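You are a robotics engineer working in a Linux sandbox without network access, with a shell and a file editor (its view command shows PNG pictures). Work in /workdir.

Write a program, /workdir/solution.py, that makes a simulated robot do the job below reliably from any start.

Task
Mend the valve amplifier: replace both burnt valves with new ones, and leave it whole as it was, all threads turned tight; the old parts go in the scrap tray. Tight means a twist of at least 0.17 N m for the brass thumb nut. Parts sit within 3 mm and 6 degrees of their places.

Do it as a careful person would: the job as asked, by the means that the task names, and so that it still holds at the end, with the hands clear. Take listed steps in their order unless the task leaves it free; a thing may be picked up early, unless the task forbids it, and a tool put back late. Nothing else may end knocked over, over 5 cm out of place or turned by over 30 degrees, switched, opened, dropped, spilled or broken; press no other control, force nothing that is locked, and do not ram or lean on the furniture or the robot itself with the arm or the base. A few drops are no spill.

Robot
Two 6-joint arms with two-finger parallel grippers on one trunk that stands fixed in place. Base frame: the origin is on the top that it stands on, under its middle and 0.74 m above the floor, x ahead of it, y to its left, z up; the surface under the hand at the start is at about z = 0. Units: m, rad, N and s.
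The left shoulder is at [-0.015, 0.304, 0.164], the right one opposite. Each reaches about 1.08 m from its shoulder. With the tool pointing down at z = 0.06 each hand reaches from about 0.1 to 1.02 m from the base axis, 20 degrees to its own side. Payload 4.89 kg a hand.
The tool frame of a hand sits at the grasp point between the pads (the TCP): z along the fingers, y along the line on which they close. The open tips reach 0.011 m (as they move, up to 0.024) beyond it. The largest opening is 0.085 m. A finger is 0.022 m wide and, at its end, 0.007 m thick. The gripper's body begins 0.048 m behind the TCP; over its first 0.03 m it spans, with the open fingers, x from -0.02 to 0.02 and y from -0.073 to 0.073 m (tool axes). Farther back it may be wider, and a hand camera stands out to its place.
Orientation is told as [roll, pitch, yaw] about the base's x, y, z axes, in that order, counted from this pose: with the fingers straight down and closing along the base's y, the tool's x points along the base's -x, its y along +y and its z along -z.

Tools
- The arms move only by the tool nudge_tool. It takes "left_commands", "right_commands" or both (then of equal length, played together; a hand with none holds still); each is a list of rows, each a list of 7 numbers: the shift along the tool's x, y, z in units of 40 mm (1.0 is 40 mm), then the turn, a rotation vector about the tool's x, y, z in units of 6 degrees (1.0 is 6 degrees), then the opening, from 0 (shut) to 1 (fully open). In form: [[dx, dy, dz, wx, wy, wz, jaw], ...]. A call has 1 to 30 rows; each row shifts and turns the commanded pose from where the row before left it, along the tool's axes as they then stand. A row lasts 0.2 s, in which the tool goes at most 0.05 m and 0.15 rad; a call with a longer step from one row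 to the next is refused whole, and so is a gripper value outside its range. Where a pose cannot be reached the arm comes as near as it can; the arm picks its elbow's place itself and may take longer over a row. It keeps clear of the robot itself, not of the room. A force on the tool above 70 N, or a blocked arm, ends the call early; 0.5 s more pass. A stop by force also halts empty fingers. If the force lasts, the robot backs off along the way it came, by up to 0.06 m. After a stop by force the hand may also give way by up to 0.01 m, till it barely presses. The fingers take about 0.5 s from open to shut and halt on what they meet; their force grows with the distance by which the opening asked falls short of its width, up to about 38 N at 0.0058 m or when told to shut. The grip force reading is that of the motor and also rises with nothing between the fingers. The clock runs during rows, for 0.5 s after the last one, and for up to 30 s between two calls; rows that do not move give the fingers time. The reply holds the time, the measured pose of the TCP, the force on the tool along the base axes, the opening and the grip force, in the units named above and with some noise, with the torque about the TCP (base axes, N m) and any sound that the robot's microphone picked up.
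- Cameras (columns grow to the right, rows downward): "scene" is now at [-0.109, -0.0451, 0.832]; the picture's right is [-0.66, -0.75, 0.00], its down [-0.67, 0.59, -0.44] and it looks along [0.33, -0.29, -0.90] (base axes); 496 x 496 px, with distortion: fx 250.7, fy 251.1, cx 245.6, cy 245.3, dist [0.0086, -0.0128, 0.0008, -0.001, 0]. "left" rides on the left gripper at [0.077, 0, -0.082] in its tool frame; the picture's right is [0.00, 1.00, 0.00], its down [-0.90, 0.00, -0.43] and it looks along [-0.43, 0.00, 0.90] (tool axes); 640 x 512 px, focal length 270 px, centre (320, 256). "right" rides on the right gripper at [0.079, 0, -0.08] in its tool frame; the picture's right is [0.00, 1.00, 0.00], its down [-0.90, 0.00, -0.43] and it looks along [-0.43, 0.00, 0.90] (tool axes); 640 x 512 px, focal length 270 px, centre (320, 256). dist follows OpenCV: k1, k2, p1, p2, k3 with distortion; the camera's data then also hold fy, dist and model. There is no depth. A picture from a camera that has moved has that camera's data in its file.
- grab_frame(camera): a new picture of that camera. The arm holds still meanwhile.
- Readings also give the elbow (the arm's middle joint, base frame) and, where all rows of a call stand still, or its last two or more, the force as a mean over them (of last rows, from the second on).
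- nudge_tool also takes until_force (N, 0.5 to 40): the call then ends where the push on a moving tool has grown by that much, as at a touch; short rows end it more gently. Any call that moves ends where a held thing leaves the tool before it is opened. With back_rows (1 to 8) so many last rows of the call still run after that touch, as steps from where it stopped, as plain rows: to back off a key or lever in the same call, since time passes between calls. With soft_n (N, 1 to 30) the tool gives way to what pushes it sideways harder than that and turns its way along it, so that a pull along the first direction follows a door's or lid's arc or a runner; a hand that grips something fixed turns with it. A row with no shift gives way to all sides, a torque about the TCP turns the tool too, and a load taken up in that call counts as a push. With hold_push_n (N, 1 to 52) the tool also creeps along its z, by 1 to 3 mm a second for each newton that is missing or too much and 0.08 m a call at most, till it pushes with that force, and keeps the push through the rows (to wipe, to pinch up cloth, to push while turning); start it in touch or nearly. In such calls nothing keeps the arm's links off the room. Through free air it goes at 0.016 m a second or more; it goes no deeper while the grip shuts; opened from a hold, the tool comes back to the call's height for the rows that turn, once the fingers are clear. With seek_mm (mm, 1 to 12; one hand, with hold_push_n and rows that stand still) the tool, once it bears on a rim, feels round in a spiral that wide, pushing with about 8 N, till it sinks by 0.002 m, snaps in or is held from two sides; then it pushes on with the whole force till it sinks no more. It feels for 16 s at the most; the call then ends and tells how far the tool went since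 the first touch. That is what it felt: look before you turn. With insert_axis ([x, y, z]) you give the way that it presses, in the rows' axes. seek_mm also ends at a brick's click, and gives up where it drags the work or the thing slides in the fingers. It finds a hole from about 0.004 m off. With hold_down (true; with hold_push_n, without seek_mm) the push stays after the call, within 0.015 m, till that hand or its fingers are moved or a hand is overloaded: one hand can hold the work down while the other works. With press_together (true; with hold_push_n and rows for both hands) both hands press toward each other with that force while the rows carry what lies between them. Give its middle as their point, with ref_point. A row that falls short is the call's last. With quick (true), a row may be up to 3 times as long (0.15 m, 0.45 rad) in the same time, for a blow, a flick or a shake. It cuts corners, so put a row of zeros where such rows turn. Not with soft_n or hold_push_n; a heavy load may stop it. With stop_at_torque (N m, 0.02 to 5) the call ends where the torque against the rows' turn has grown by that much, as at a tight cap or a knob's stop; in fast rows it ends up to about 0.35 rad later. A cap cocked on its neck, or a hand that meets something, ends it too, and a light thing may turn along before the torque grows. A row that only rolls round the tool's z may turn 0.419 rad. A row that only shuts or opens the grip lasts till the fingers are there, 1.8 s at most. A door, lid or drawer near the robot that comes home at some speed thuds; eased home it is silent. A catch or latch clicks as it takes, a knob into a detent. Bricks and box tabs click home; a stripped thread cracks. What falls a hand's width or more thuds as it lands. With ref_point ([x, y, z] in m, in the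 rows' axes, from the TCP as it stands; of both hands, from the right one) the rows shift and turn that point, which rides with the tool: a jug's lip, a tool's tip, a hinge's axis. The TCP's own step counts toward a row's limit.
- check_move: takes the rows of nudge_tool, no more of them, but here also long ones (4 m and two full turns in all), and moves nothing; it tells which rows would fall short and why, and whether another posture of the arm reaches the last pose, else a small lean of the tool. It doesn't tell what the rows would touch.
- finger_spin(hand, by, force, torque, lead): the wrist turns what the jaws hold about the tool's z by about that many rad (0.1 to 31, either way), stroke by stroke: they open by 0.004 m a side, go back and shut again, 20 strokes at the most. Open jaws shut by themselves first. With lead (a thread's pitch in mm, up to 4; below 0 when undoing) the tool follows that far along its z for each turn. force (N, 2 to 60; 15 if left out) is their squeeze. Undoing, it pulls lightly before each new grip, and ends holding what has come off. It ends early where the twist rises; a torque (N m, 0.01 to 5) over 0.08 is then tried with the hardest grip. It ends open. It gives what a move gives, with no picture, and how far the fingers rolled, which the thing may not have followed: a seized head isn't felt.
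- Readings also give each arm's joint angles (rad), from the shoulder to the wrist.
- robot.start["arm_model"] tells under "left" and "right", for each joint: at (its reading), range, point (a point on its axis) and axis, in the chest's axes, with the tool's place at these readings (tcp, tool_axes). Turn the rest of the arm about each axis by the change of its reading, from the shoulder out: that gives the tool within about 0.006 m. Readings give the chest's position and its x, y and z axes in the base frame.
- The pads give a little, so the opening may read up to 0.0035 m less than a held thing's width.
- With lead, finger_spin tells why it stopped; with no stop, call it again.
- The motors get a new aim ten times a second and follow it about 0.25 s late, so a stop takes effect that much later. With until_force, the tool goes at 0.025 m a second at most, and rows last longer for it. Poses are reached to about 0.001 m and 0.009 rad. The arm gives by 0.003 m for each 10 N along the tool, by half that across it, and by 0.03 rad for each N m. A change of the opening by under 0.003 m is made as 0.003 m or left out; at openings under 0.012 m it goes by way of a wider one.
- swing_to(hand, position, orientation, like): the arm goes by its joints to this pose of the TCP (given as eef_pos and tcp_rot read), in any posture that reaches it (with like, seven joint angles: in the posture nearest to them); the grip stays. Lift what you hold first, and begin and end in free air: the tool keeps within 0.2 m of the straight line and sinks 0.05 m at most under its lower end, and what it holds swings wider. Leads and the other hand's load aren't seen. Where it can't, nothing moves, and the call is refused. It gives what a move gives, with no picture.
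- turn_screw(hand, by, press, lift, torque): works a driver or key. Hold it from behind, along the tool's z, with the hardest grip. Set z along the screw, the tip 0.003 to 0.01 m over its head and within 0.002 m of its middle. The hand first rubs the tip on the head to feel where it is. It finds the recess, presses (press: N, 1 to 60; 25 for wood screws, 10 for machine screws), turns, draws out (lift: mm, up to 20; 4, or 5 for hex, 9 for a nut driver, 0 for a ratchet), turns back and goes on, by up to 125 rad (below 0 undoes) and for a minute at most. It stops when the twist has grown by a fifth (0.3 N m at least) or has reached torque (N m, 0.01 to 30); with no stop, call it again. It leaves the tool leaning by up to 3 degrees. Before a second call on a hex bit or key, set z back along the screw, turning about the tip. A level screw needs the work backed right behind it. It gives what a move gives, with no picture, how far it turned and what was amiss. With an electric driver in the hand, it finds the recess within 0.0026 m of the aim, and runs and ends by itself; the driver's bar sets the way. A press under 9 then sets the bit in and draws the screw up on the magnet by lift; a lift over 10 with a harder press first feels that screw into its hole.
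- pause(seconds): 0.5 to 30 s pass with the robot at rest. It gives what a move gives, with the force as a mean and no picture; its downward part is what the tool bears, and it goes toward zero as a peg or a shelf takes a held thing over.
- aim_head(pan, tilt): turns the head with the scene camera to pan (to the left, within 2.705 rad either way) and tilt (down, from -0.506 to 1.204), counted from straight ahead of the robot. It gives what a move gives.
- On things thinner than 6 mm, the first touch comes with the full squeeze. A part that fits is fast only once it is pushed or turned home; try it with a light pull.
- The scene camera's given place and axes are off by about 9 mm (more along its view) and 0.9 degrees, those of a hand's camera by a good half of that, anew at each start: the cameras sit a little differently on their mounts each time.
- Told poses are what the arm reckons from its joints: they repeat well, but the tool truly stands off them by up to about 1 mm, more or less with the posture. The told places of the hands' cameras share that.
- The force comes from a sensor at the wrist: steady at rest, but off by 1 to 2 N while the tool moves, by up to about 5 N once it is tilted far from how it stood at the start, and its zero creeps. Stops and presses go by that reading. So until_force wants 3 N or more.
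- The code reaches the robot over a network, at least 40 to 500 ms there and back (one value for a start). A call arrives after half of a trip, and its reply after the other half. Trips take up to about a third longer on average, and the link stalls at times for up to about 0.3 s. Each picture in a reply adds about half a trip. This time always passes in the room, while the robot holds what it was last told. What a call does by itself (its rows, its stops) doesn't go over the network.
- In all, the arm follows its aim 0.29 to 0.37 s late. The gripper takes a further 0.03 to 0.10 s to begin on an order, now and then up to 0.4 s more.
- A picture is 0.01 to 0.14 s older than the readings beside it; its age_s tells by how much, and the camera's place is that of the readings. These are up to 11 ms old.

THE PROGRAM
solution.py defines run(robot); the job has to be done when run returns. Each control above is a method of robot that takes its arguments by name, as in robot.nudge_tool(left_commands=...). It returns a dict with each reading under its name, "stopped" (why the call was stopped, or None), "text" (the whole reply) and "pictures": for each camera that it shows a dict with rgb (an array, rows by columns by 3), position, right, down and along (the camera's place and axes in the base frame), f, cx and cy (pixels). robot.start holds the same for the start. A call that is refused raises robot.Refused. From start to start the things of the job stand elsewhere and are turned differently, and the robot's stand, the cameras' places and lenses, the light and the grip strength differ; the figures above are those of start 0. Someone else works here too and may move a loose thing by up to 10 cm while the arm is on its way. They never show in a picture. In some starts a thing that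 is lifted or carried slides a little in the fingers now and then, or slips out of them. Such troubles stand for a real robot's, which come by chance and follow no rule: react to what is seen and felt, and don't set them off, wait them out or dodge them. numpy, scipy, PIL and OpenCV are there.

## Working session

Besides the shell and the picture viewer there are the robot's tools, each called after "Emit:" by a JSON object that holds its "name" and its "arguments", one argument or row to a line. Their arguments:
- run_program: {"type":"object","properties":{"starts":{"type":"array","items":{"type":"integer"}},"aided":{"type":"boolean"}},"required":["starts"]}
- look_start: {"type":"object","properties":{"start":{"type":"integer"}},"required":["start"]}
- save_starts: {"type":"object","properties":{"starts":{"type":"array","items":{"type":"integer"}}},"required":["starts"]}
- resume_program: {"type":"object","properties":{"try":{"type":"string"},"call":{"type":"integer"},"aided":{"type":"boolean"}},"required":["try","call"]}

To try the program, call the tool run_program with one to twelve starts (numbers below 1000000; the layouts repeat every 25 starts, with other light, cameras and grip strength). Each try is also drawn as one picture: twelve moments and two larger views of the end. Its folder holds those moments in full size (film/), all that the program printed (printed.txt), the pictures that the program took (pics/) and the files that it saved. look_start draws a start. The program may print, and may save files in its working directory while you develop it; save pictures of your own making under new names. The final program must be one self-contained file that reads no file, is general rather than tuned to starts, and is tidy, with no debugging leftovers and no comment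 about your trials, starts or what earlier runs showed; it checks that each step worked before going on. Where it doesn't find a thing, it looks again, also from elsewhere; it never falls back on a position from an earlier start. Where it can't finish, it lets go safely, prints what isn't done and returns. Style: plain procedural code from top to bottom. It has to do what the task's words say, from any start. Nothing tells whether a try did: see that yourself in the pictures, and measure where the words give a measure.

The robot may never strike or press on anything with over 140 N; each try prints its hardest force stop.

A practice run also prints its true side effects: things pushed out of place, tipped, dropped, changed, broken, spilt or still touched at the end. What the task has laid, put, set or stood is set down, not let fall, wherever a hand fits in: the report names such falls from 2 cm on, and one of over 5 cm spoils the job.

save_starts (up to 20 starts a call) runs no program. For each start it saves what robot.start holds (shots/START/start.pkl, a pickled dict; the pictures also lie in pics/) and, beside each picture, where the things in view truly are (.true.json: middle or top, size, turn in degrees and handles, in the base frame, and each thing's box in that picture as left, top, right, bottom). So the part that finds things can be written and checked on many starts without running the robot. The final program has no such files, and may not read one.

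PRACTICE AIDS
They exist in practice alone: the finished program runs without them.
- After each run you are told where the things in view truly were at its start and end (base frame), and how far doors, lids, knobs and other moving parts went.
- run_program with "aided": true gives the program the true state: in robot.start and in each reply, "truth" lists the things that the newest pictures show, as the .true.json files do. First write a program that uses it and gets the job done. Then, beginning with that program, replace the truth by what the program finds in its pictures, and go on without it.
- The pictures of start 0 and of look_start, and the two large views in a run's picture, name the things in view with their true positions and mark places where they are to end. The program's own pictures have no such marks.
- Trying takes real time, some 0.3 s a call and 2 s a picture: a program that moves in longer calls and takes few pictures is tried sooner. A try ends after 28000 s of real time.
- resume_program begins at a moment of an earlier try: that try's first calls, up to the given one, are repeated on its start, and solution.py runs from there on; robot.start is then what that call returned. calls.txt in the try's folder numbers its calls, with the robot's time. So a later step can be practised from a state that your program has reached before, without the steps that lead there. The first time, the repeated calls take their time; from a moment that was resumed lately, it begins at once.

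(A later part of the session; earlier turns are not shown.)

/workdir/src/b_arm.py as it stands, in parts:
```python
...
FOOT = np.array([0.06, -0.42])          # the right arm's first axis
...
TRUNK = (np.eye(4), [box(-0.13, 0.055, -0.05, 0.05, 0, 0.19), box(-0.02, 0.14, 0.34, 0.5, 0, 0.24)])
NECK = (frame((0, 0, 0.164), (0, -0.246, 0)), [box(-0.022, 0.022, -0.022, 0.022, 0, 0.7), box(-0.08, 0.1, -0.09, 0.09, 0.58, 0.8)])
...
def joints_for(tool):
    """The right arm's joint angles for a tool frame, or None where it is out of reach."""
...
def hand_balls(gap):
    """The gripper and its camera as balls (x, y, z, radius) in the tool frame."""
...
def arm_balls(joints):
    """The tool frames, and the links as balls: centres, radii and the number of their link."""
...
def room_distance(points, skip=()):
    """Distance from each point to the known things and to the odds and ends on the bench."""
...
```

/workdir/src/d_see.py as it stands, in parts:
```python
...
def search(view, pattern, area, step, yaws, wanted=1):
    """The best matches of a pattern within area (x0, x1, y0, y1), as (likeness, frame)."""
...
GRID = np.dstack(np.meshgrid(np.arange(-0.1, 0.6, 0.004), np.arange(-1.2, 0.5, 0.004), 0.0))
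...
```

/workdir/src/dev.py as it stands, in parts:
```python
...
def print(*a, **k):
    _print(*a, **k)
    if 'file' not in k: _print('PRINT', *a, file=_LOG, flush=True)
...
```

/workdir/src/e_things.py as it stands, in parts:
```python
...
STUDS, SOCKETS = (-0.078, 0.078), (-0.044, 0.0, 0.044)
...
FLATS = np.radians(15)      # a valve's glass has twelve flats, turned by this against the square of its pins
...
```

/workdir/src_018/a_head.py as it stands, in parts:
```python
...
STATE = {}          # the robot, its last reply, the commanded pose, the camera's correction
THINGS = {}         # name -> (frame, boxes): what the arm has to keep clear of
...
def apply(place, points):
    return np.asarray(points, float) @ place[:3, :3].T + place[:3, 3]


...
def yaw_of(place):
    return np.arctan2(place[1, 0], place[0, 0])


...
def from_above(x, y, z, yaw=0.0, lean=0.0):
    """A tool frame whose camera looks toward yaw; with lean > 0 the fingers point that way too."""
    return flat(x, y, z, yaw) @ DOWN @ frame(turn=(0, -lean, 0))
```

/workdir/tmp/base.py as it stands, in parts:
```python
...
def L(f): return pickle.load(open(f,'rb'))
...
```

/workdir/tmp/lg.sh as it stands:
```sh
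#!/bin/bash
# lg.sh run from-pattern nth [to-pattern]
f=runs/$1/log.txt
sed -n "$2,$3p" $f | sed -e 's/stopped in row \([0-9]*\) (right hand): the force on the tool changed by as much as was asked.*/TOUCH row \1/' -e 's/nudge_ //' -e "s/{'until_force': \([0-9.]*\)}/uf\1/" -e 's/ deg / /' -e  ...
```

Emit:
{"name": "resume_program", "arguments": {
  "try": "024_start9",
  "call": 66
}}

```text
start 9: the program ran to its end; ended at 338 s after 268 calls; force stops 0; side effects: amp cage is still touched; picture: runs/026_start9/film.png
truly, at the start (base frame, m): valve amplifier middle [0.222, -0.21, 0.086], turned -105.0 degrees; valve cage middle [0.195, -0.203, 0.117], turned -105.0 degrees; valve middle [0.42, -0.343, 0.015], turned 77.0 degrees; valve middle [0.423, -0.285, 0.015], turned 58.0 degrees; brass thumb nut middle [0.216, -0.127, 0.165], turned -105.0 degrees; brass thumb nut middle [0.174, -0.278, 0.165], turned -105.0 degrees; burnt valve middle [0.207, -0.16, 0.099], turned -105.0 degrees; scrap tray top [0.393, 0.058, 0.004], turned -115.0 degrees; amplifier leaflet middle [0.585, -0.175, 0.233], turned -90.0 degrees; valve holder middle [0.296, -0.43, 0.011], turned -90.0 degrees; scrap tray middle [0.393, 0.058, 0.016], turned -115.0 degrees; white mini plug middle [0.321, -0.545, 0.006], turned 90.0 degrees
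truly, at the end (base frame, m): valve amplifier middle [0.226, -0.214, 0.086], turned -103.0 degrees; valve cage middle [0.199, -0.208, 0.117], turned -102.0 degrees; valve middle [0.42, -0.343, 0.015], turned 77.0 degrees; valve middle [0.423, -0.285, 0.015], turned 58.0 degrees; brass thumb nut middle [0.39, -0.133, 0.007], turned 178.0 degrees; brass thumb nut middle [0.181, -0.284, 0.166], turned -103.0 degrees; burnt valve middle [0.208, -0.165, 0.099], turned -103.0 degrees; scrap tray top [0.393, 0.058, 0.004], turned -115.0 degrees; valve holder middle [0.296, -0.43, 0.011], turned -90.0 degrees; amplifier leaflet middle [0.585, -0.175, 0.233], turned -90.0 degrees; white mini plug middle [0.321, -0.545, 0.006], turned 90.0 degrees; white mini plug middle [0.321, -0.585, 0.006], turned 90.0 degrees; white synth lead middle [0.439, -0.565, 0.002]; blue mini plug middle [0.321, -0.625, 0.006], turned 90.0 degrees
start t=310.1 p=[0.1737, -0.2782, 0.1854] rpy=[0.005, -0.004, 0.262] F=[0.0, -1.7, 0.5] T=[0.21, 0.02, 0.03] gap=0.0407  
["right joints allow a turn about the tool's z of: [1.047, -0.698]"]
0.025 1 right hand would fall short: row 13, 14, 15, 16, 17, 18, 19, 20, 21, 22, 23, 24, 25, 26, 27, 28, 29 (row 13: the arm would meet the robot's body; short by 0.0 m and 0.087 rad; another posture of the a
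0.025 -1 right hand would fall short: row 9, 10, 11, 12, 13, 14, 15, 16, 17, 18, 19, 20, 21, 22, 23, 24, 25, 26, 27, 28, 29 (row 9: the arm would meet the robot's body; short by 0.0 m and 0.105 rad; no clear p
0.033 1 right hand would fall short: row 13, 14, 15, 16, 17, 18, 19, 20, 21, 22, 23, 24, 25, 26, 27, 28, 29 (row 13: the arm would meet the robot's body; short by 0.0 m and 0.087 rad; another posture of the a
0.033 -1 right hand would fall short: row 9, 10, 11, 12, 13, 14, 15, 16, 17, 18, 19, 20, 21, 22, 23, 24, 25, 26, 27, 28, 29 (row 9: the arm would meet the robot's body; short by 0.0 m and 0.105 rad; no clear p
0.04 1 right hand would fall short: row 13, 14, 15, 16, 17, 18, 19, 20, 21, 22, 23, 24, 25, 26, 27, 28, 29 (row 13: the arm would meet the robot's body; short by 0.0 m and 0.087 rad; another posture of the a
0.04 -1 right hand would fall short: row 9, 10, 11, 12, 13, 14, 15, 16, 17, 18, 19, 20, 21, 22, 23, 24, 25, 26, 27, 28, 29 (row 9: the arm would meet the robot's body; short by 0.0 m and 0.105 rad; no clear p
```

```bash
cd /workdir && cat > tmp/t35.py <<'EOF'
exec(open('/workdir/tmp/base.py').read())
import re
D=L('runs/026_start9/chk.pkl'); STATE['clutter']=np.ones(GRID.shape[:2],np.float32)
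def pairs(q,gap):
    tools, arm, radii, link = arm_balls(q); hand=hand_balls(gap); held=apply(tools[0],hand[:,:3]); arm=arm[0]
    o=(link<3)|(link==4)
    d=np.linalg.norm(held[:,None]-arm[None,o],axis=2)-radii[o]-hand[:,3:]; i,j=np.unravel_index(d.argmin(),d.shape)
    o2=link<3; m=link>4
    e=np.linalg.norm(arm[m][:,None]-arm[None,o2],axis=2)-radii[o2]-radii[m][:,None]; k,l=np.unravel_index(e.argmin(),e.shape)
    return (d.min(),f'hand{i} {hand[i,:3].round(3)}-link{link[o][j]}') if d.min()<e.min() else (e.min(),f'link{link[m][k]}-link{link[o2][l]}')
ok=[];bad=[]
for qs,t in D:
    m=re.search(r'fall short: row (\d+).*?: ([^;]*);',t)
    if not m: ok.append(min(pairs(q,.04) for q in qs[-8:]))
    else:
        n=int(m[1])-1; bad.append((pairs(qs[n],.04),pairs(qs[n-1],.04)[0],m[2],n))
print(len(ok),len(bad))
print('OK lowest'); [print(round(a*1e3,1),b) for a,b in sorted(ok)[:28]]
print('BAD highest'); [print(round(a[0]*1e3,1),a[1],'before',round(b*1e3,1),c,n) for a,b,c,n in sorted(bad,reverse=True)[:45]]
EOF
python3 tmp/t35.py
```

```text
171 89
OK lowest
-11.1 hand9 [ 0.083  0.012 -0.095]-link1
-11.0 hand9 [ 0.083  0.012 -0.095]-link1
-4.9 hand102 [ 0.    -0.046 -0.029]-link1
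-4.7 hand9 [ 0.083  0.012 -0.095]-link4
-3.1 hand8 [ 0.083 -0.012 -0.095]-link1
-1.8 hand10 [-0.007 -0.024  0.018]-link1
-0.5 hand8 [ 0.083 -0.012 -0.095]-link1
3.0 hand8 [ 0.083 -0.012 -0.095]-link1
3.4 hand8 [ 0.083 -0.012 -0.095]-link1
3.7 hand8 [ 0.083 -0.012 -0.095]-link1
4.2 hand8 [ 0.083 -0.012 -0.095]-link4
4.4 link6-link2
4.5 hand9 [ 0.083  0.012 -0.095]-link4
5.1 link6-link2
5.5 hand9 [ 0.083  0.012 -0.095]-link4
6.2 hand8 [ 0.083 -0.012 -0.095]-link4
6.2 link6-link2
6.4 link6-link2
7.1 link6-link2
7.7 hand105 [ 0.006  0.046 -0.029]-link1
7.7 hand130 [-0.013 -0.028 -0.024]-link1
7.8 hand9 [ 0.083  0.012 -0.095]-link1
8.2 link6-link2
8.9 link6-link2
8.9 link6-link2
9.3 hand9 [ 0.083  0.012 -0.095]-link1
9.5 hand9 [ 0.083  0.012 -0.095]-link4
9.6 hand8 [ 0.083 -0.012 -0.095]-link1
BAD highest
69.9 hand15 [0.007 0.024 0.018]-link1 before 75.2 the arm would meet the robot's body 18
64.1 hand14 [ 0.007 -0.024  0.018]-link1 before 69.2 the arm would meet the robot's body 19
61.9 hand11 [-0.007  0.024  0.018]-link1 before 67.0 the arm would meet the robot's body 17
57.5 hand15 [0.007 0.024 0.018]-link1 before 62.0 the arm would meet the robot's body 23
56.7 hand10 [-0.007 -0.024  0.018]-link1 before 62.0 the arm would meet the robot's body 19
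55.3 hand15 [0.007 0.024 0.018]-link1 before 60.8 the arm would meet the robot's body 17
54.6 hand15 [0.007 0.024 0.018]-link1 before 59.2 the arm would meet the robot's body 23
52.1 hand15 [0.007 0.024 0.018]-link1 before 56.8 the arm would meet the robot's body 21
48.3 hand15 [0.007 0.024 0.018]-link1 before 53.5 the arm would meet the robot's body 22
45.6 hand15 [0.007 0.024 0.018]-link1 before 50.7 the arm would meet the robot's body 23
45.5 hand15 [0.007 0.024 0.018]-link1 before 51.0 the arm would meet the robot's body 19
45.1 hand15 [0.007 0.024 0.018]-link1 before 50.7 the arm would meet the robot's body 21
42.1 hand10 [-0.007 -0.024  0.018]-link1 before 48.0 the arm would meet the robot's body 19
35.8 hand15 [0.007 0.024 0.018]-link1 before 40.9 the arm would meet the robot's body 22
35.4 hand101 [-0.006  0.046 -0.029]-link1 before 42.2 the arm would meet the robot's body 17
33.6 hand15 [0.007 0.024 0.018]-link1 before 39.2 the arm would meet the robot's body 21
32.5 hand8 [ 0.083 -0.012 -0.095]-link1 before 37.9 the arm would meet the robot's body 26
29.5 hand10 [-0.007 -0.024  0.018]-link1 before 32.5 the arm would meet the robot's body 26
25.6 hand11 [-0.007  0.024  0.018]-link1 before 30.5 the arm would meet the robot's body 24
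23.2 hand100 [-0.006 -0.046 -0.029]-link1 before 27.7 the arm would meet the robot's body 28
21.5 hand104 [ 0.006 -0.046 -0.029]-link1 before 26.2 the arm would meet the robot's body 26
20.1 hand10 [-0.007 -0.024  0.018]-link1 before 25.5 the arm would meet the robot's body 24
20.0 hand119 [-0.006  0.055 -0.063]-link1 before 21.6 the arm would meet the robot's body 28
17.7 hand15 [0.007 0.024 0.018]-link1 before 22.6 the arm would meet the robot's body 24
16.6 hand10 [-0.007 -0.024  0.018]-link1 before 21.5 the arm would meet the robot's body 24
14.9 hand10 [-0.007 -0.024  0.018]-link1 before 17.7 the arm would meet the robot's body 29
14.5 hand10 [-0.007 -0.024  0.018]-link1 before 19.6 the arm would meet the robot's body 26
14.4 hand128 [ 0.006 -0.058 -0.074]-link1 before 18.3 the arm would meet the robot's body 28
14.2 hand128 [ 0.006 -0.058 -0.074]-link1 before 19.8 the arm would meet the robot's body 24
14.1 hand125 [-0.006  0.058 -0.074]-link1 before 18.6 the arm would meet the robot's body 26
13.9 hand9 [ 0.083  0.012 -0.095]-link1 before 20.1 the arm would meet the robot's body 26
13.8 hand113 [-0.006  0.052 -0.052]-link1 before 17.6 the arm would meet the robot's body 28
13.7 hand11 [-0.007  0.024  0.018]-link1 before 18.1 the arm would meet the robot's body 27
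13.2 hand14 [ 0.007 -0.024  0.018]-link1 before 18.2 the arm would meet the robot's body 24
13.0 hand111 [ 0.006  0.049 -0.041]-link1 before 17.7 the arm would meet the robot's body 25
12.8 hand100 [-0.006 -0.046 -0.029]-link1 before 17.3 the arm would meet the robot's body 27
12.6 hand11 [-0.007  0.024  0.018]-link1 before 17.0 the arm would meet the robot's body 28
12.6 hand128 [ 0.006 -0.058 -0.074]-link1 before 17.6 the arm would meet the robot's body 27
12.6 hand10 [-0.007 -0.024  0.018]-link1 before 16.5 the arm would meet the robot's body 24
12.3 hand11 [-0.007  0.024  0.018]-link1 before 17.1 the arm would meet the robot's body 24
12.0 hand15 [0.007 0.024 0.018]-link1 before 16.3 the arm would meet the robot's body 28
11.4 hand15 [0.007 0.024 0.018]-link1 before 16.6 the arm would meet the robot's body 26
11.3 hand116 [ 0.006 -0.052 -0.052]-link1 before 16.1 the arm would meet the robot's body 29
11.2 hand102 [ 0.    -0.046 -0.029]-link1 before 16.8 the arm would meet the robot's body 25
11.2 hand9 [ 0.083  0.012 -0.095]-link1 before 17.2 the arm would meet the robot's body 27
```

```bash
cd /workdir && cat >> tmp/t35.py <<'EOF'
print('----')
THINGS.update(trunk=TRUNK, neck=NECK)
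for qs,t in D:
    m=re.search(r'fall short: row (\d+).*?: ([^;]*);',t)
    if m:
        n=int(m[1])-1; p=pairs(qs[n],.04)
        if p[0]>0.0145:
            tools, arm, radii, link = arm_balls(qs[n]); d=room_distance(arm[0])-radii; d[link==0]=9
            print(round(p[0]*1e3),qs[n].round(2),tools[0,:3,3].round(3),'room',round(d.min()*1e3),link[d.argmin()])
EOF
python3 tmp/t35.py | sed -n '/----/,$p'
```

```text
----
45 [-1.13 -0.98  2.41  1.43  1.57 -0.28] [ 0.239 -0.483  0.212] room -20 3
42 [-1.16 -0.98  2.34  1.36  1.57  1.68] [ 0.235 -0.486  0.24 ] room -19 3
57 [-1.19 -0.97  2.26  1.29  1.57  1.67] [ 0.231 -0.486  0.272] room -15 3
45 [-1.09 -1.03  2.29  1.26  1.57 -0.26] [ 0.23  -0.454  0.259] room -39 3
48 [-1.11 -1.    2.27  1.27  1.57 -0.75] [ 0.232 -0.465  0.266] room -25 3
52 [-1.14 -0.97  2.28  1.3   1.57 -1.48] [ 0.234 -0.478  0.264] room -18 3
36 [-1.14 -1.02  2.31  1.29  1.57 -1.51] [ 0.23  -0.469  0.252] room -28 3
30 [-1.1  -1.01  2.44  1.43  1.57  2.33] [ 0.238 -0.475  0.202] room -29 3
35 [-1.15 -0.95  2.44  1.49  1.57 -1.77] [ 0.241 -0.498  0.199] room -11 3
34 [-1.14 -1.03  2.3   1.27  1.57 -1.43] [ 0.228 -0.463  0.255] room -31 3
57 [-1.23 -0.95  2.35  1.4   1.57 -0.39] [ 0.234 -0.507  0.237] room -4 3
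23 [-1.15 -0.98  2.48  1.49  1.57  1.81] [ 0.238 -0.49   0.188] room -20 3
55 [-1.18 -0.96  2.36  1.41  1.56 -0.58] [ 0.241 -0.497  0.236] room -14 3
22 [-1.13 -0.97  2.51  1.54  1.57  1.45] [ 0.242 -0.491  0.175] room -16 3
62 [-1.24 -0.95  2.25  1.29  1.57 -1.57] [ 0.23  -0.499  0.274] room -6 3
33 [-1.23 -0.95  2.51  1.56  1.57  0.7 ] [ 0.236 -0.513  0.174] room -3 3
18 [-1.11 -1.05  2.4   1.35  1.57 -1.49] [ 0.231 -0.462  0.218] room -40 3
17 [-1.69 -1.05  2.43  1.38  1.57  1.63] [ 0.179 -0.552  0.207] room 85 3
20 [-1.08 -1.05  2.37  1.32  1.57  1.65] [ 0.231 -0.455  0.229] room -45 3
46 [-1.09 -1.02  2.34  1.32  1.57 -0.13] [ 0.233 -0.463  0.242] room -34 3
15 [-1.1  -1.1   2.39  1.29  1.57  2.81] [ 0.224 -0.447  0.222] room -54 3
55 [-1.21 -0.96  2.28  1.32  1.57 -1.51] [ 0.232 -0.495  0.263] room -9 3
20 [-1.18 -0.96  2.64  1.68  1.57 -2.41] [ 0.238 -0.5    0.122] room -12 3
64 [-1.21 -0.94  2.26  1.31  1.57  0.88] [ 0.233 -0.499  0.271] room -4 3
70 [-1.25 -0.95  2.3   1.35  1.57 -0.05] [ 0.231 -0.507  0.256] room -5 3
26 [-1.1  -1.03  2.36  1.33  1.57 -2.1 ] [ 0.232 -0.462  0.233] room -37 3
```

```bash
cd /workdir && cat > tmp/t36.py <<'EOF'
exec(open('/workdir/tmp/base.py').read())
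STATE['clutter']=np.ones(GRID.shape[:2],np.float32)
def fing(T,gap):
    q=joints_for(T)
    if q is None: return np.nan
    tools, arm, radii, link = arm_balls(q); hand=hand_balls(gap)[10:]; held=apply(tools[0],hand[:,:3]); arm=arm[0]
    o=(link<3)|(link==4)
    return (np.linalg.norm(held[:,None]-arm[None,o],axis=2)-radii[o]-hand[:,3:]).min()
for s in range(25):
    amp,_=L(f'/workdir/tmp/cal_{s}.pkl'); o=[]
    for x in STUDS:
        o.append(np.nanmin([fing(amp@from_above(x,0,.186,y),.04) for y in np.arange(-3,3,.2)]))
    for x in SOCKETS: o.append(min(np.nanmax([fing(amp@from_above(x,0,z,y+f),.045) for y in (0,np.pi) for f in (FLATS,-FLATS)]) for z in (.128,.17,.21)))
    print(s,amp[:2,3].round(3),round(np.degrees(yaw_of(amp))),(np.array(o)*1e3).round(),[round(np.linalg.norm(apply(amp,(x,0,0))[:2]-FOOT),3) for x in STUDS])
EOF
python3 tmp/t36.py
```

```text
0 [ 0.237 -0.319] -72 [71. 34. 40. 29. 32.] [np.float64(0.233), np.float64(0.202)]
1 [ 0.195 -0.652] -85 [ 33. 142.  87. 133. 158.] [np.float64(0.201), np.float64(0.341)]
2 [ 0.207 -0.673] -52 [ 51. 142.  98. 153. 167.] [np.float64(0.216), np.float64(0.37)]
3 [ 0.191 -0.143] -87 [142.  79. 167. 153. 106.] [np.float64(0.376), np.float64(0.24)]
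4 [ 0.208 -0.184] -87 [142.  55. 163. 118.  73.] [np.float64(0.345), np.float64(0.22)]
5 [ 0.236 -0.631] -49 [ 28. 142.  79. 136. 166.] [np.float64(0.196), np.float64(0.352)]
6 [ 0.189 -0.19 ] -96 [142.  25. 158. 107.  54.] [np.float64(0.337), np.float64(0.194)]
7 [ 0.205 -0.183] -78 [142.  65. 153. 112.  74.] [np.float64(0.338), np.float64(0.228)]
8 [ 0.188 -0.23 ] -65 [121.  33.  83.  52.  33.] [np.float64(0.278), np.float64(0.201)]
9 [ 0.195 -0.203] -105 [142.  11. 154. 101.  45.] [np.float64(0.331), np.float64(0.182)]
10 [ 0.208 -0.204] -97 [142.  27. 152. 102.  51.] [np.float64(0.333), np.float64(0.196)]
11 [ 0.286 -0.375] -41 [ 24. 129.  60.  92. 127.] [np.float64(0.194), np.float64(0.285)]
12 [ 0.28  -0.166] -107 [142. 109. 168. 167. 144.] [np.float64(0.409), np.float64(0.267)]
13 [ 0.248 -0.367] -69 [35. 52. 22. 31. 52.] [np.float64(0.202), np.float64(0.217)]
14 [ 0.327 -0.533] -92 [114. 142. 125. 141. 142.] [np.float64(0.272), np.float64(0.326)]
15 [ 0.238 -0.27 ] -60 [99. 70. 71. 63. 66.] [np.float64(0.258), np.float64(0.232)]
16 [ 0.225 -0.612] -79 [ 20. 142.  69. 114. 156.] [np.float64(0.19), np.float64(0.323)]
17 [ 0.274 -0.166] -105 [142. 106. 167. 167. 138.] [np.float64(0.405), np.float64(0.264)]
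18 [ 0.218 -0.201] -77 [142.  64. 139. 101.  67.] [np.float64(0.326), np.float64(0.227)]
19 [ 0.283 -0.349] -57 [ 64. 108.  66.  82. 107.] [np.float64(0.227), np.float64(0.266)]
20 [ 0.259 -0.302] -70 [99. 68. 71. 62. 64.] [np.float64(0.258), np.float64(0.23)]
21 [ 0.191 -0.185] -84 [142.  44. 153. 107.  61.] [np.float64(0.336), np.float64(0.21)]
22 [ 0.215 -0.18 ] -54 [142. 110. 137. 117. 106.] [np.float64(0.323), np.float64(0.267)]
23 [ 0.289 -0.485] -113 [101.  81.  77.  71.  77.] [np.float64(0.259), np.float64(0.242)]
24 [ 0.22  -0.287] -70 [85. 28. 48. 31. 25.] [np.float64(0.245), np.float64(0.196)]
```

```bash
cd /workdir && n=$(grep -n "PRINT tighten_nut: the jaws" runs/024_start6/log.txt | head -1 | cut -d: -f1); tmp/lg.sh 024_start6 $((n-12)) $((n+22)) 200; echo;  n=$(grep -n "PRINT plug_in" runs/024_start8/log.txt | head -1 | cut -d: -f1); tmp/lg.sh 024_start8 $((n-50)) $((n+22)) 200 | grep -v "matches holder\|close_in/locate" | cut -c1-190 | sed 's/plug_in.take.close_in.//'
```

```text
328 tighten_nut/take/close_in/approach/hover_at/travel 7 t=1293.1 r p=[0.16, -0.0093, 0.0926] rpy=[0.002, 0.002, 1.049] F=[-0.3, 0.0, -0.2] gap=0.0413 
330 tighten_nut/take/close_in/approach/look PICTURE v050
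 matches nut 1 [(0.87, [0.158, -0.009]), (0.52, [0.17, -0.034])]
 fit tighten_nut/take/close_in/approach/locate/measure share 0.91 n 44 [-1.4 0.9 0. ] [0. 0. 0.] at [ 0.1597 -0.0095 0. ] -150.0
 fit tighten_nut/take/close_in/approach/locate/measure share 0.93 n 44 [ 0.1 -0.5 0. ] [0. 0. 0.] at [ 0.1597 -0.0095 0. ] -150.0
 fit tighten_nut/take/close_in/approach/locate/measure share 0.27 n 44 [ 1.7 -0.4 0. ] [0. 0. 0.] at [ 0.168 -0.0345 0. ] -150.0
331 tighten_nut/take/close_in/reach_in/slide 1 t=1296.7 r p=[0.16, -0.0096, 0.0871] rpy=[0.001, 0.002, 1.047] F=[-0.1, 0.5, -0.4] gap=0.0413 
332 tighten_nut/take/close_in/reach_in/slide 13 uf6 t=1300.4 r p=[0.16, -0.0094, 0.0272] rpy=[0.001, 0.0, 1.047] F=[-0.2, 0.2, -0.4] gap=0.0413 
333 tighten_nut/take/set_jaws 1 t=1301.8 r p=[0.16, -0.0094, 0.0273] rpy=[0.001, 0.0, 1.047] F=[-0.5, 0.3, -0.6] gap=0.0 
334 tighten_nut/take/set_jaws 1 t=1303.2 r p=[0.16, -0.0094, 0.0273] rpy=[0.001, 0.0, 1.047] F=[-0.3, 0.0, -0.6] gap=0.0413 
335 tighten_nut/take/slide 3 t=1304.9 r p=[0.1601, -0.0093, 0.0929] rpy=[0.001, -0.001, 1.047] F=[0.0, 0.2, -1.2] gap=0.0413 
PRINT tighten_nut: the jaws did not close on the nut 1
== RECOVER
336 recover/recover/rise/slide 5 t=1306.9 r p=[0.1595, -0.0098, 0.1426] rpy=[0.001, 0.0, 1.047] F=[0.0, 0.1, -1.2] gap=0.0413 
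337 tighten_nut/take/close_in/approach/hover_at/travel 2 t=1308.3 r p=[0.16, -0.0093, 0.0916] rpy=[0.002, 0.002, 1.049] F=[-0.4, 0.2, -0.2] gap=0.0413 
339 tighten_nut/take/close_in/approach/look PICTURE v051
 matches nut 1 [(0.6, [0.15, -0.012])]
 fit tighten_nut/take/close_in/approach/locate/measure share 0.39 n 44 [0.8 0.8 0. ] [0. 0. 0.] at [ 0.1493 -0.0134 0. ] -150.0
 fit tighten_nut/take/close_in/approach/locate/measure share 0.45 n 44 [6. 3.9 0. ] [0. 0. 0.] at [ 0.1564 -0.0158 0. ] -150.0
340 tighten_nut/take/close_in/approach/find/views_around_thing/views_of/travel 4 t=1312.6 r p=[0.1638, 0.0102, 0.2101] rpy=[-0.005, 0.0, 1.332] F=[-0.4, 0.3, -1.2] gap=0.0413 
342 tighten_nut/take/close_in/approach/find/views_around_thing/views_of/look PICTURE v052
 matches nut 1 [(0.99, [0.136, 0.06]), (0.63, [0.067, -0.006]), (0.63, [0.136, 0.061]), (0.48, [0.225, -0.028])]
 fit tighten_nut/take/close_in/approach/find/locate/measure share 1.00 n 44 [-0.8 0.2 0. ] [0. 0. 0.] at [0.1363 0.0602 0. ] -150.0
 fit tighten_nut/take/close_in/approach/find/locate/measure share 1.00 n 44 [-0.2 0.6 0. ] [0. 0. 0.] at [0.1363 0.0603 0. ] -150.0
 fit tighten_nut/take/close_in/approach/find/locate/measure share 0.67 n 24 [ 2.3 -8.9 0. ] [0. 0. 0.] at [ 0.2185 -0.021 0. ] -150.0
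343 tighten_nut/take/close_in/approach/hover_at/travel 5 t=1317.0 r p=[0.1358, 0.0607, 0.0918] rpy=[0.0, 0.0, 1.049] F=[0.0, 0.1, -0.8] gap=0.0413 
345 tighten_nut/take/close_in/approach/look PICTURE v053
 matches nut 1 [(0.87, [0.136, 0.06])]
 fit tighten_nut/take/close_in/approach/locate/measure share 1.00 n 44 [-0.2 0.2 0. ] [0. 0. 0.] at [0.1366 0.0602 0. ] -150.0
 fit tighten_nut/take/close_in/approach/locate/measure share 1.00 n 44 [-1.2 0.2 0. ] [0. 0. 0.] at [0.1366 0.0602 0. ] -150.0
346 tighten_nut/take/close_in/reach_in/slide 1 t=1320.5 r p=[0.1372, 0.0603, 0.0867] rpy=[0.004, 0.0, 1.049] F=[0.1, 0.6, -0.7] gap=0.0413 

154 scrap/take/close_in/reach_in/slide 1 t=702.8 r p=[0.2093, -0.1665, 0.1886] rpy=[0.004, 0.002, 1.874] F=[-0.4, -0.5, 0.5] gap=0.044 
155 scrap/take/close_in/reach_in/slide 13 uf6 t=706.2 r p=[0.2096, -0.1662, 0.1285] rpy=[0.004, 0.0, 1.874] F=[0.6, -0.5, 0.1] gap=0.044 
156 scrap/take/set_jaws 1 t=707.4 r p=[0.2094, -0.1662, 0.1287] rpy=[0.004, 0.0, 1.874] F=[0.4, -1.3, 1.0] gap=0.0273 
157 scrap/take/rise/slide 7 t=709.6 r p=[0.2094, -0.1662, 0.1488] rpy=[0.0, 0.0, 1.874] F=[0.3, -0.6, -0.6] gap=0.0273 {'heard': 'pop'}
158 scrap/take/rise/slide 9 t=712.1 r p=[0.2087, -0.1666, 0.2538] rpy=[0.0, 0.0, 1.874] F=[0.7, 0.4, -0.5] gap=0.0273 
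159 scrap/approach/bring_to_tray/carry/travel 13 t=715.8 r p=[0.3795, 0.0757, 0.0963] rpy=[-0.004, 1.065, 1.798] F=[1.3, 2.3, -1.1] gap=0.0273 
161 scrap/approach/look PICTURE v032
 matches tray []
 fit scrap/approach/locate/measure share 0.89 n 35 [0.5 0.5 0. ] [0. 0. 0.2] at [0.3692 0.0594 0. ] -76.5
162 scrap/slide 1 t=718.5 r p=[0.3795, 0.0758, 0.0903] rpy=[-0.003, 1.063, 1.798] F=[1.1, 2.4, 0.5] gap=0.0273 
163 scrap/lower/rise/slide 7 uf6 t=720.7 r p=[0.3797, 0.0755, 0.056] rpy=[-0.004, 1.063, 1.806] F=[1.7, 2.0, -0.2] gap=0.0273 
164 scrap/lower/rise/slide 16 uf4 t=723.8 r p=[0.3797, 0.0757, 0.0458] rpy=[-0.003, 1.065, 1.806] F=[1.6, 2.5, 1.6] gap=0.0273 TOUCH row 12
165 scrap/release/set_jaws 1 t=725.0 r p=[0.3797, 0.0757, 0.0457] rpy=[-0.003, 1.065, 1.806] F=[1.7, 2.6, 0.4] gap=0.0443 
166 scrap/release/slide 6 t=727.0 r p=[0.3662, 0.1304, 0.0766] rpy=[-0.005, 1.065, 1.806] F=[1.3, 1.7, -0.1] gap=0.0443 
== stand_back () cpu 37
167 stand_back/travel 22 t=732.3 r p=[0.2984, -0.2982, 0.4214] rpy=[-0.002, -0.001, -0.004] F=[0.7, -0.6, 0.2] gap=0.0443 
== bring_left_arm () cpu 37
168 bring_left_arm/swing_left 29 t=738.9 l p=[0.2873, 0.0373, 0.3598] rpy=[1.573, 0.0, -2.571] F=[0.6, -1.3, 1.5] gap=0.0505 
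== plug_in ('spare 0', 'valve 0') cpu 37
169 approach/hover_at/travel 13 t=742.4 r p=[0.4393, -0.1767, 0.0921] rpy=[-0.003, -0.005, -0.059] F=[0.4, -0.4, 0.7] gap=0.0391 
171 approach/look PICTURE v033
 matches spare 0 [(0.91, [0.382, -0.172]), (0.58, [0.409, -0.151])]
 fit approach/locate/measure share 0.63 n 84 [-0. -1.4 1.1] [-1.7 -0. 0. ] at [ 0.3829 -0.1739 0.0173] 175.0
 fit approach/locate/measure share 0.63 n 84 [ 0. -0.7 0.7] [-0.1 -0. -0. ] at [ 0.3829 -0.1739 0.0173] 178.2
 fit approach/locate/measure share 0.46 n 84 [0. 5.8 5.2] [ 7.6 -0. -0. ] at [ 0.468 -0.1858 0.0171] -5.0
172 reach_in/slide 1 t=745.8 r p=[0.4409, -0.1776, 0.0866] rpy=[0.001, 0.004, -0.059] F=[0.4, -0.6, 0.3] gap=0.0391 
173 reach_in/slide 13 uf6 t=749.3 r p=[0.4411, -0.1772, 0.0314] rpy=[0.004, -0.007, -0.059] F=[-0.5, -0.6, 0.2] gap=0.0391 TOUCH row 13
174 slide 2 t=750.5 r p=[0.4404, -0.1776, 0.0914] rpy=[0.0, 0.004, -0.059] F=[0.0, -0.9, -0.3] gap=0.0391 
175 approach/hover_at/travel 1 t=751.6 r p=[0.4405, -0.1775, 0.0912] rpy=[-0.002, 0.005, -0.059] F=[0.2, -0.6, -0.8] gap=0.0391 
177 approach/look PICTURE v034
 matches spare 0 [(0.91, [0.376, -0.175])]
 fit approach/locate/measure share 0.57 n 84 [0. 0.8 6.9] [ 1.2 -0. -0. ] at [ 0.383 -0.174 0.017] 178.0
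 fit approach/locate/measure share 0.58 n 84 [ 0. -0.1 -0.1] [-0.2 -0. -0. ] at [ 0.3828 -0.174 0.0173] 175.0
 fit approach/locate/measure share 0.42 n 84 [0. 8. 0.1] [10.4 -0. -0. ] at [ 0.4677 -0.1858 0.0173] -2.0
178 reach_in/slide 1 t=754.6 r p=[0.4411, -0.1775, 0.086] rpy=[-0.002, 0.005, -0.059] F=[0.5, -0.3, 0.8] gap=0.0391 
179 reach_in/slide 13 uf6 t=758.1 r p=[0.4413, -0.1769, 0.0315] rpy=[0.007, -0.002, -0.051] F=[-0.5, -0.9, 0.3] gap=0.0391 TOUCH row 13
180 slide 2 t=759.3 r p=[0.4409, -0.1781, 0.0914] rpy=[-0.002, 0.0, -0.059] F=[-0.2, -0.3, 0.1] gap=0.0391 
181 approach/hover_at/travel 1 t=760.4 r p=[0.4403, -0.1767, 0.091] rpy=[-0.002, 0.002, -0.059] F=[-0.2, -0.4, 0.7] gap=0.0391 
183 approach/look PICTURE v035
 matches spare 0 [(0.92, [0.382, -0.173])]
 fit approach/locate/measure share 0.63 n 84 [-0. 0.2 -0.1] [ 0.4 -0. -0. ] at [ 0.3828 -0.1738 0.0173] 175.0
 fit approach/locate/measure share 0.60 n 84 [ 0. -1. 1.] [-3. 0. 0.] at [ 0.3828 -0.1738 0.0173] 173.4
 fit approach/locate/measure share 0.48 n 84 [0. 3.3 5.1] [6. 0. 0.] at [ 0.4679 -0.1859 0.0171] -6.6
184 reach_in/slide 1 t=763.4 r p=[0.4411, -0.1781, 0.0857] rpy=[-0.002, 0.002, -0.059] F=[-0.1, -0.6, 0.9] gap=0.0391 
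185 reach_in/slide 12 uf6 t=766.8 r p=[0.441, -0.1771, 0.0302] rpy=[0.005, -0.005, -0.058] F=[-0.7, -1.2, 1.4] gap=0.0391 TOUCH row 12
186 slide 3 t=768.2 r p=[0.4408, -0.1781, 0.091] rpy=[0.002, 0.005, -0.059] F=[0.3, -0.9, -0.2] gap=0.0391 
PRINT plug_in: the fingers did not get round the spare 0
== RECOVER
187 recover/recover/rise/slide 5 t=770.1 r p=[0.4414, -0.1777, 0.1409] rpy=[0.002, 0.007, -0.059] F=[0.5, -0.9, 0.6] gap=0.0391 
188 approach/hover_at/travel 2 t=771.4 r p=[0.4405, -0.1771, 0.0913] rpy=[-0.002, -0.002, -0.068] F=[0.5, -0.6, 1.1] gap=0.0391 
190 approach/look PICTURE v036
 matches spare 0 [(0.92, [0.381, -0.172])]
 fit approach/locate/measure share 0.57 n 84 [ 0. 0. -0.] [-0. 0. 0.] at [ 0.3827 -0.1738 0.0173] 175.0
 fit approach/locate/measure share 0.58 n 84 [ 0. -1.2 1.8] [-2.5 0. 0. ] at [ 0.3828 -0.1737 0.0172] 174.0
 fit approach/locate/measure share 0.45 n 84 [0. 4.3 4.4] [ 6.6 0. -0. ] at [ 0.4678 -0.1859 0.0171] -6.0
191 reach_in/slide 1 t=774.5 r p=[0.4414, -0.1775, 0.0857] rpy=[-0.002, -0.002, -0.059] F=[0.2, -1.0, 0.4] gap=0.0391 
192 reach_in/slide 13 uf6 t=777.9 r p=[0.4414, -0.177, 0.028] rpy=[0.005, -0.011, -0.064] F=[-2.3, -0.7, 3.9] gap=0.0391 
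193 plug_in/take/set_jaws 1 t=779.3 r p=[0.4411, -0.1775, 0.0276] rpy=[0.005, -0.007, -0.063] F=[-1.3, -1.3, 3.3] gap=0.0267 
194 plug_in/take/rise/slide 7 t=781.5 r p=[0.4407, -0.1776, 0.0461] rpy=[0.002, 0.0, -0.063] F=[0.2, -0.5, 0.0] gap=0.0267 
195 plug_in/take/rise/slide 4 t=783.1 r p=[0.4408, -0.1776, 0.0865] rpy=[0.002, 0.0, -0.063] F=[1.0, -0.9, -0.7] gap=0.0267 
196 plug_in/hand_over/slide_left 1 t=784.1 l p=[0.2867, 0.0376, 0.36] rpy=[1.573, -0.002, -2.572] F=[0.8, -1.3, 1.6] gap=0.0505 
197 plug_in/hand_over/carry/travel 21 t=789.2 r p=[0.3075, -0.0664, 0.3695] rpy=[-0.63, -0.038, -2.543] F=[-1.1, -1.3, 0.7] gap=0.0267 
199 plug_in/hand_over/look PICTURE v037
 fit plug_in/hand_over/measure_held share 0.64 n 76 [ 2.4 0.4 -3. ] [ 0.3 -3.5 0. ] at [ 0.3541 -0.0273 0.3576] 128.8
200 plug_in/hand_over/settle/slide 1 uf6 t=791.9 r p=[0.3033, -0.0673, 0.369] rpy=[-0.627, 0.019, -2.579] F=[-0.6, -1.7, 0.3] gap=0.0267 
201 plug_in/hand_over/settle/slide 1 uf6 t=792.8 r p=[0.3034, -0.0671, 0.3676] rpy=[-0.628, 0.018, -2.578] F=[-0.7, -0.4, 0.0] gap=0.0267 
202 plug_in/hand_over/slide_left 5 t=794.6 l p=[0.3295, -0.0299, 0.36] rpy=[1.571, -0.002, -2.572] F=[0.9, -0.6, 1.2] gap=0.0505 
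```

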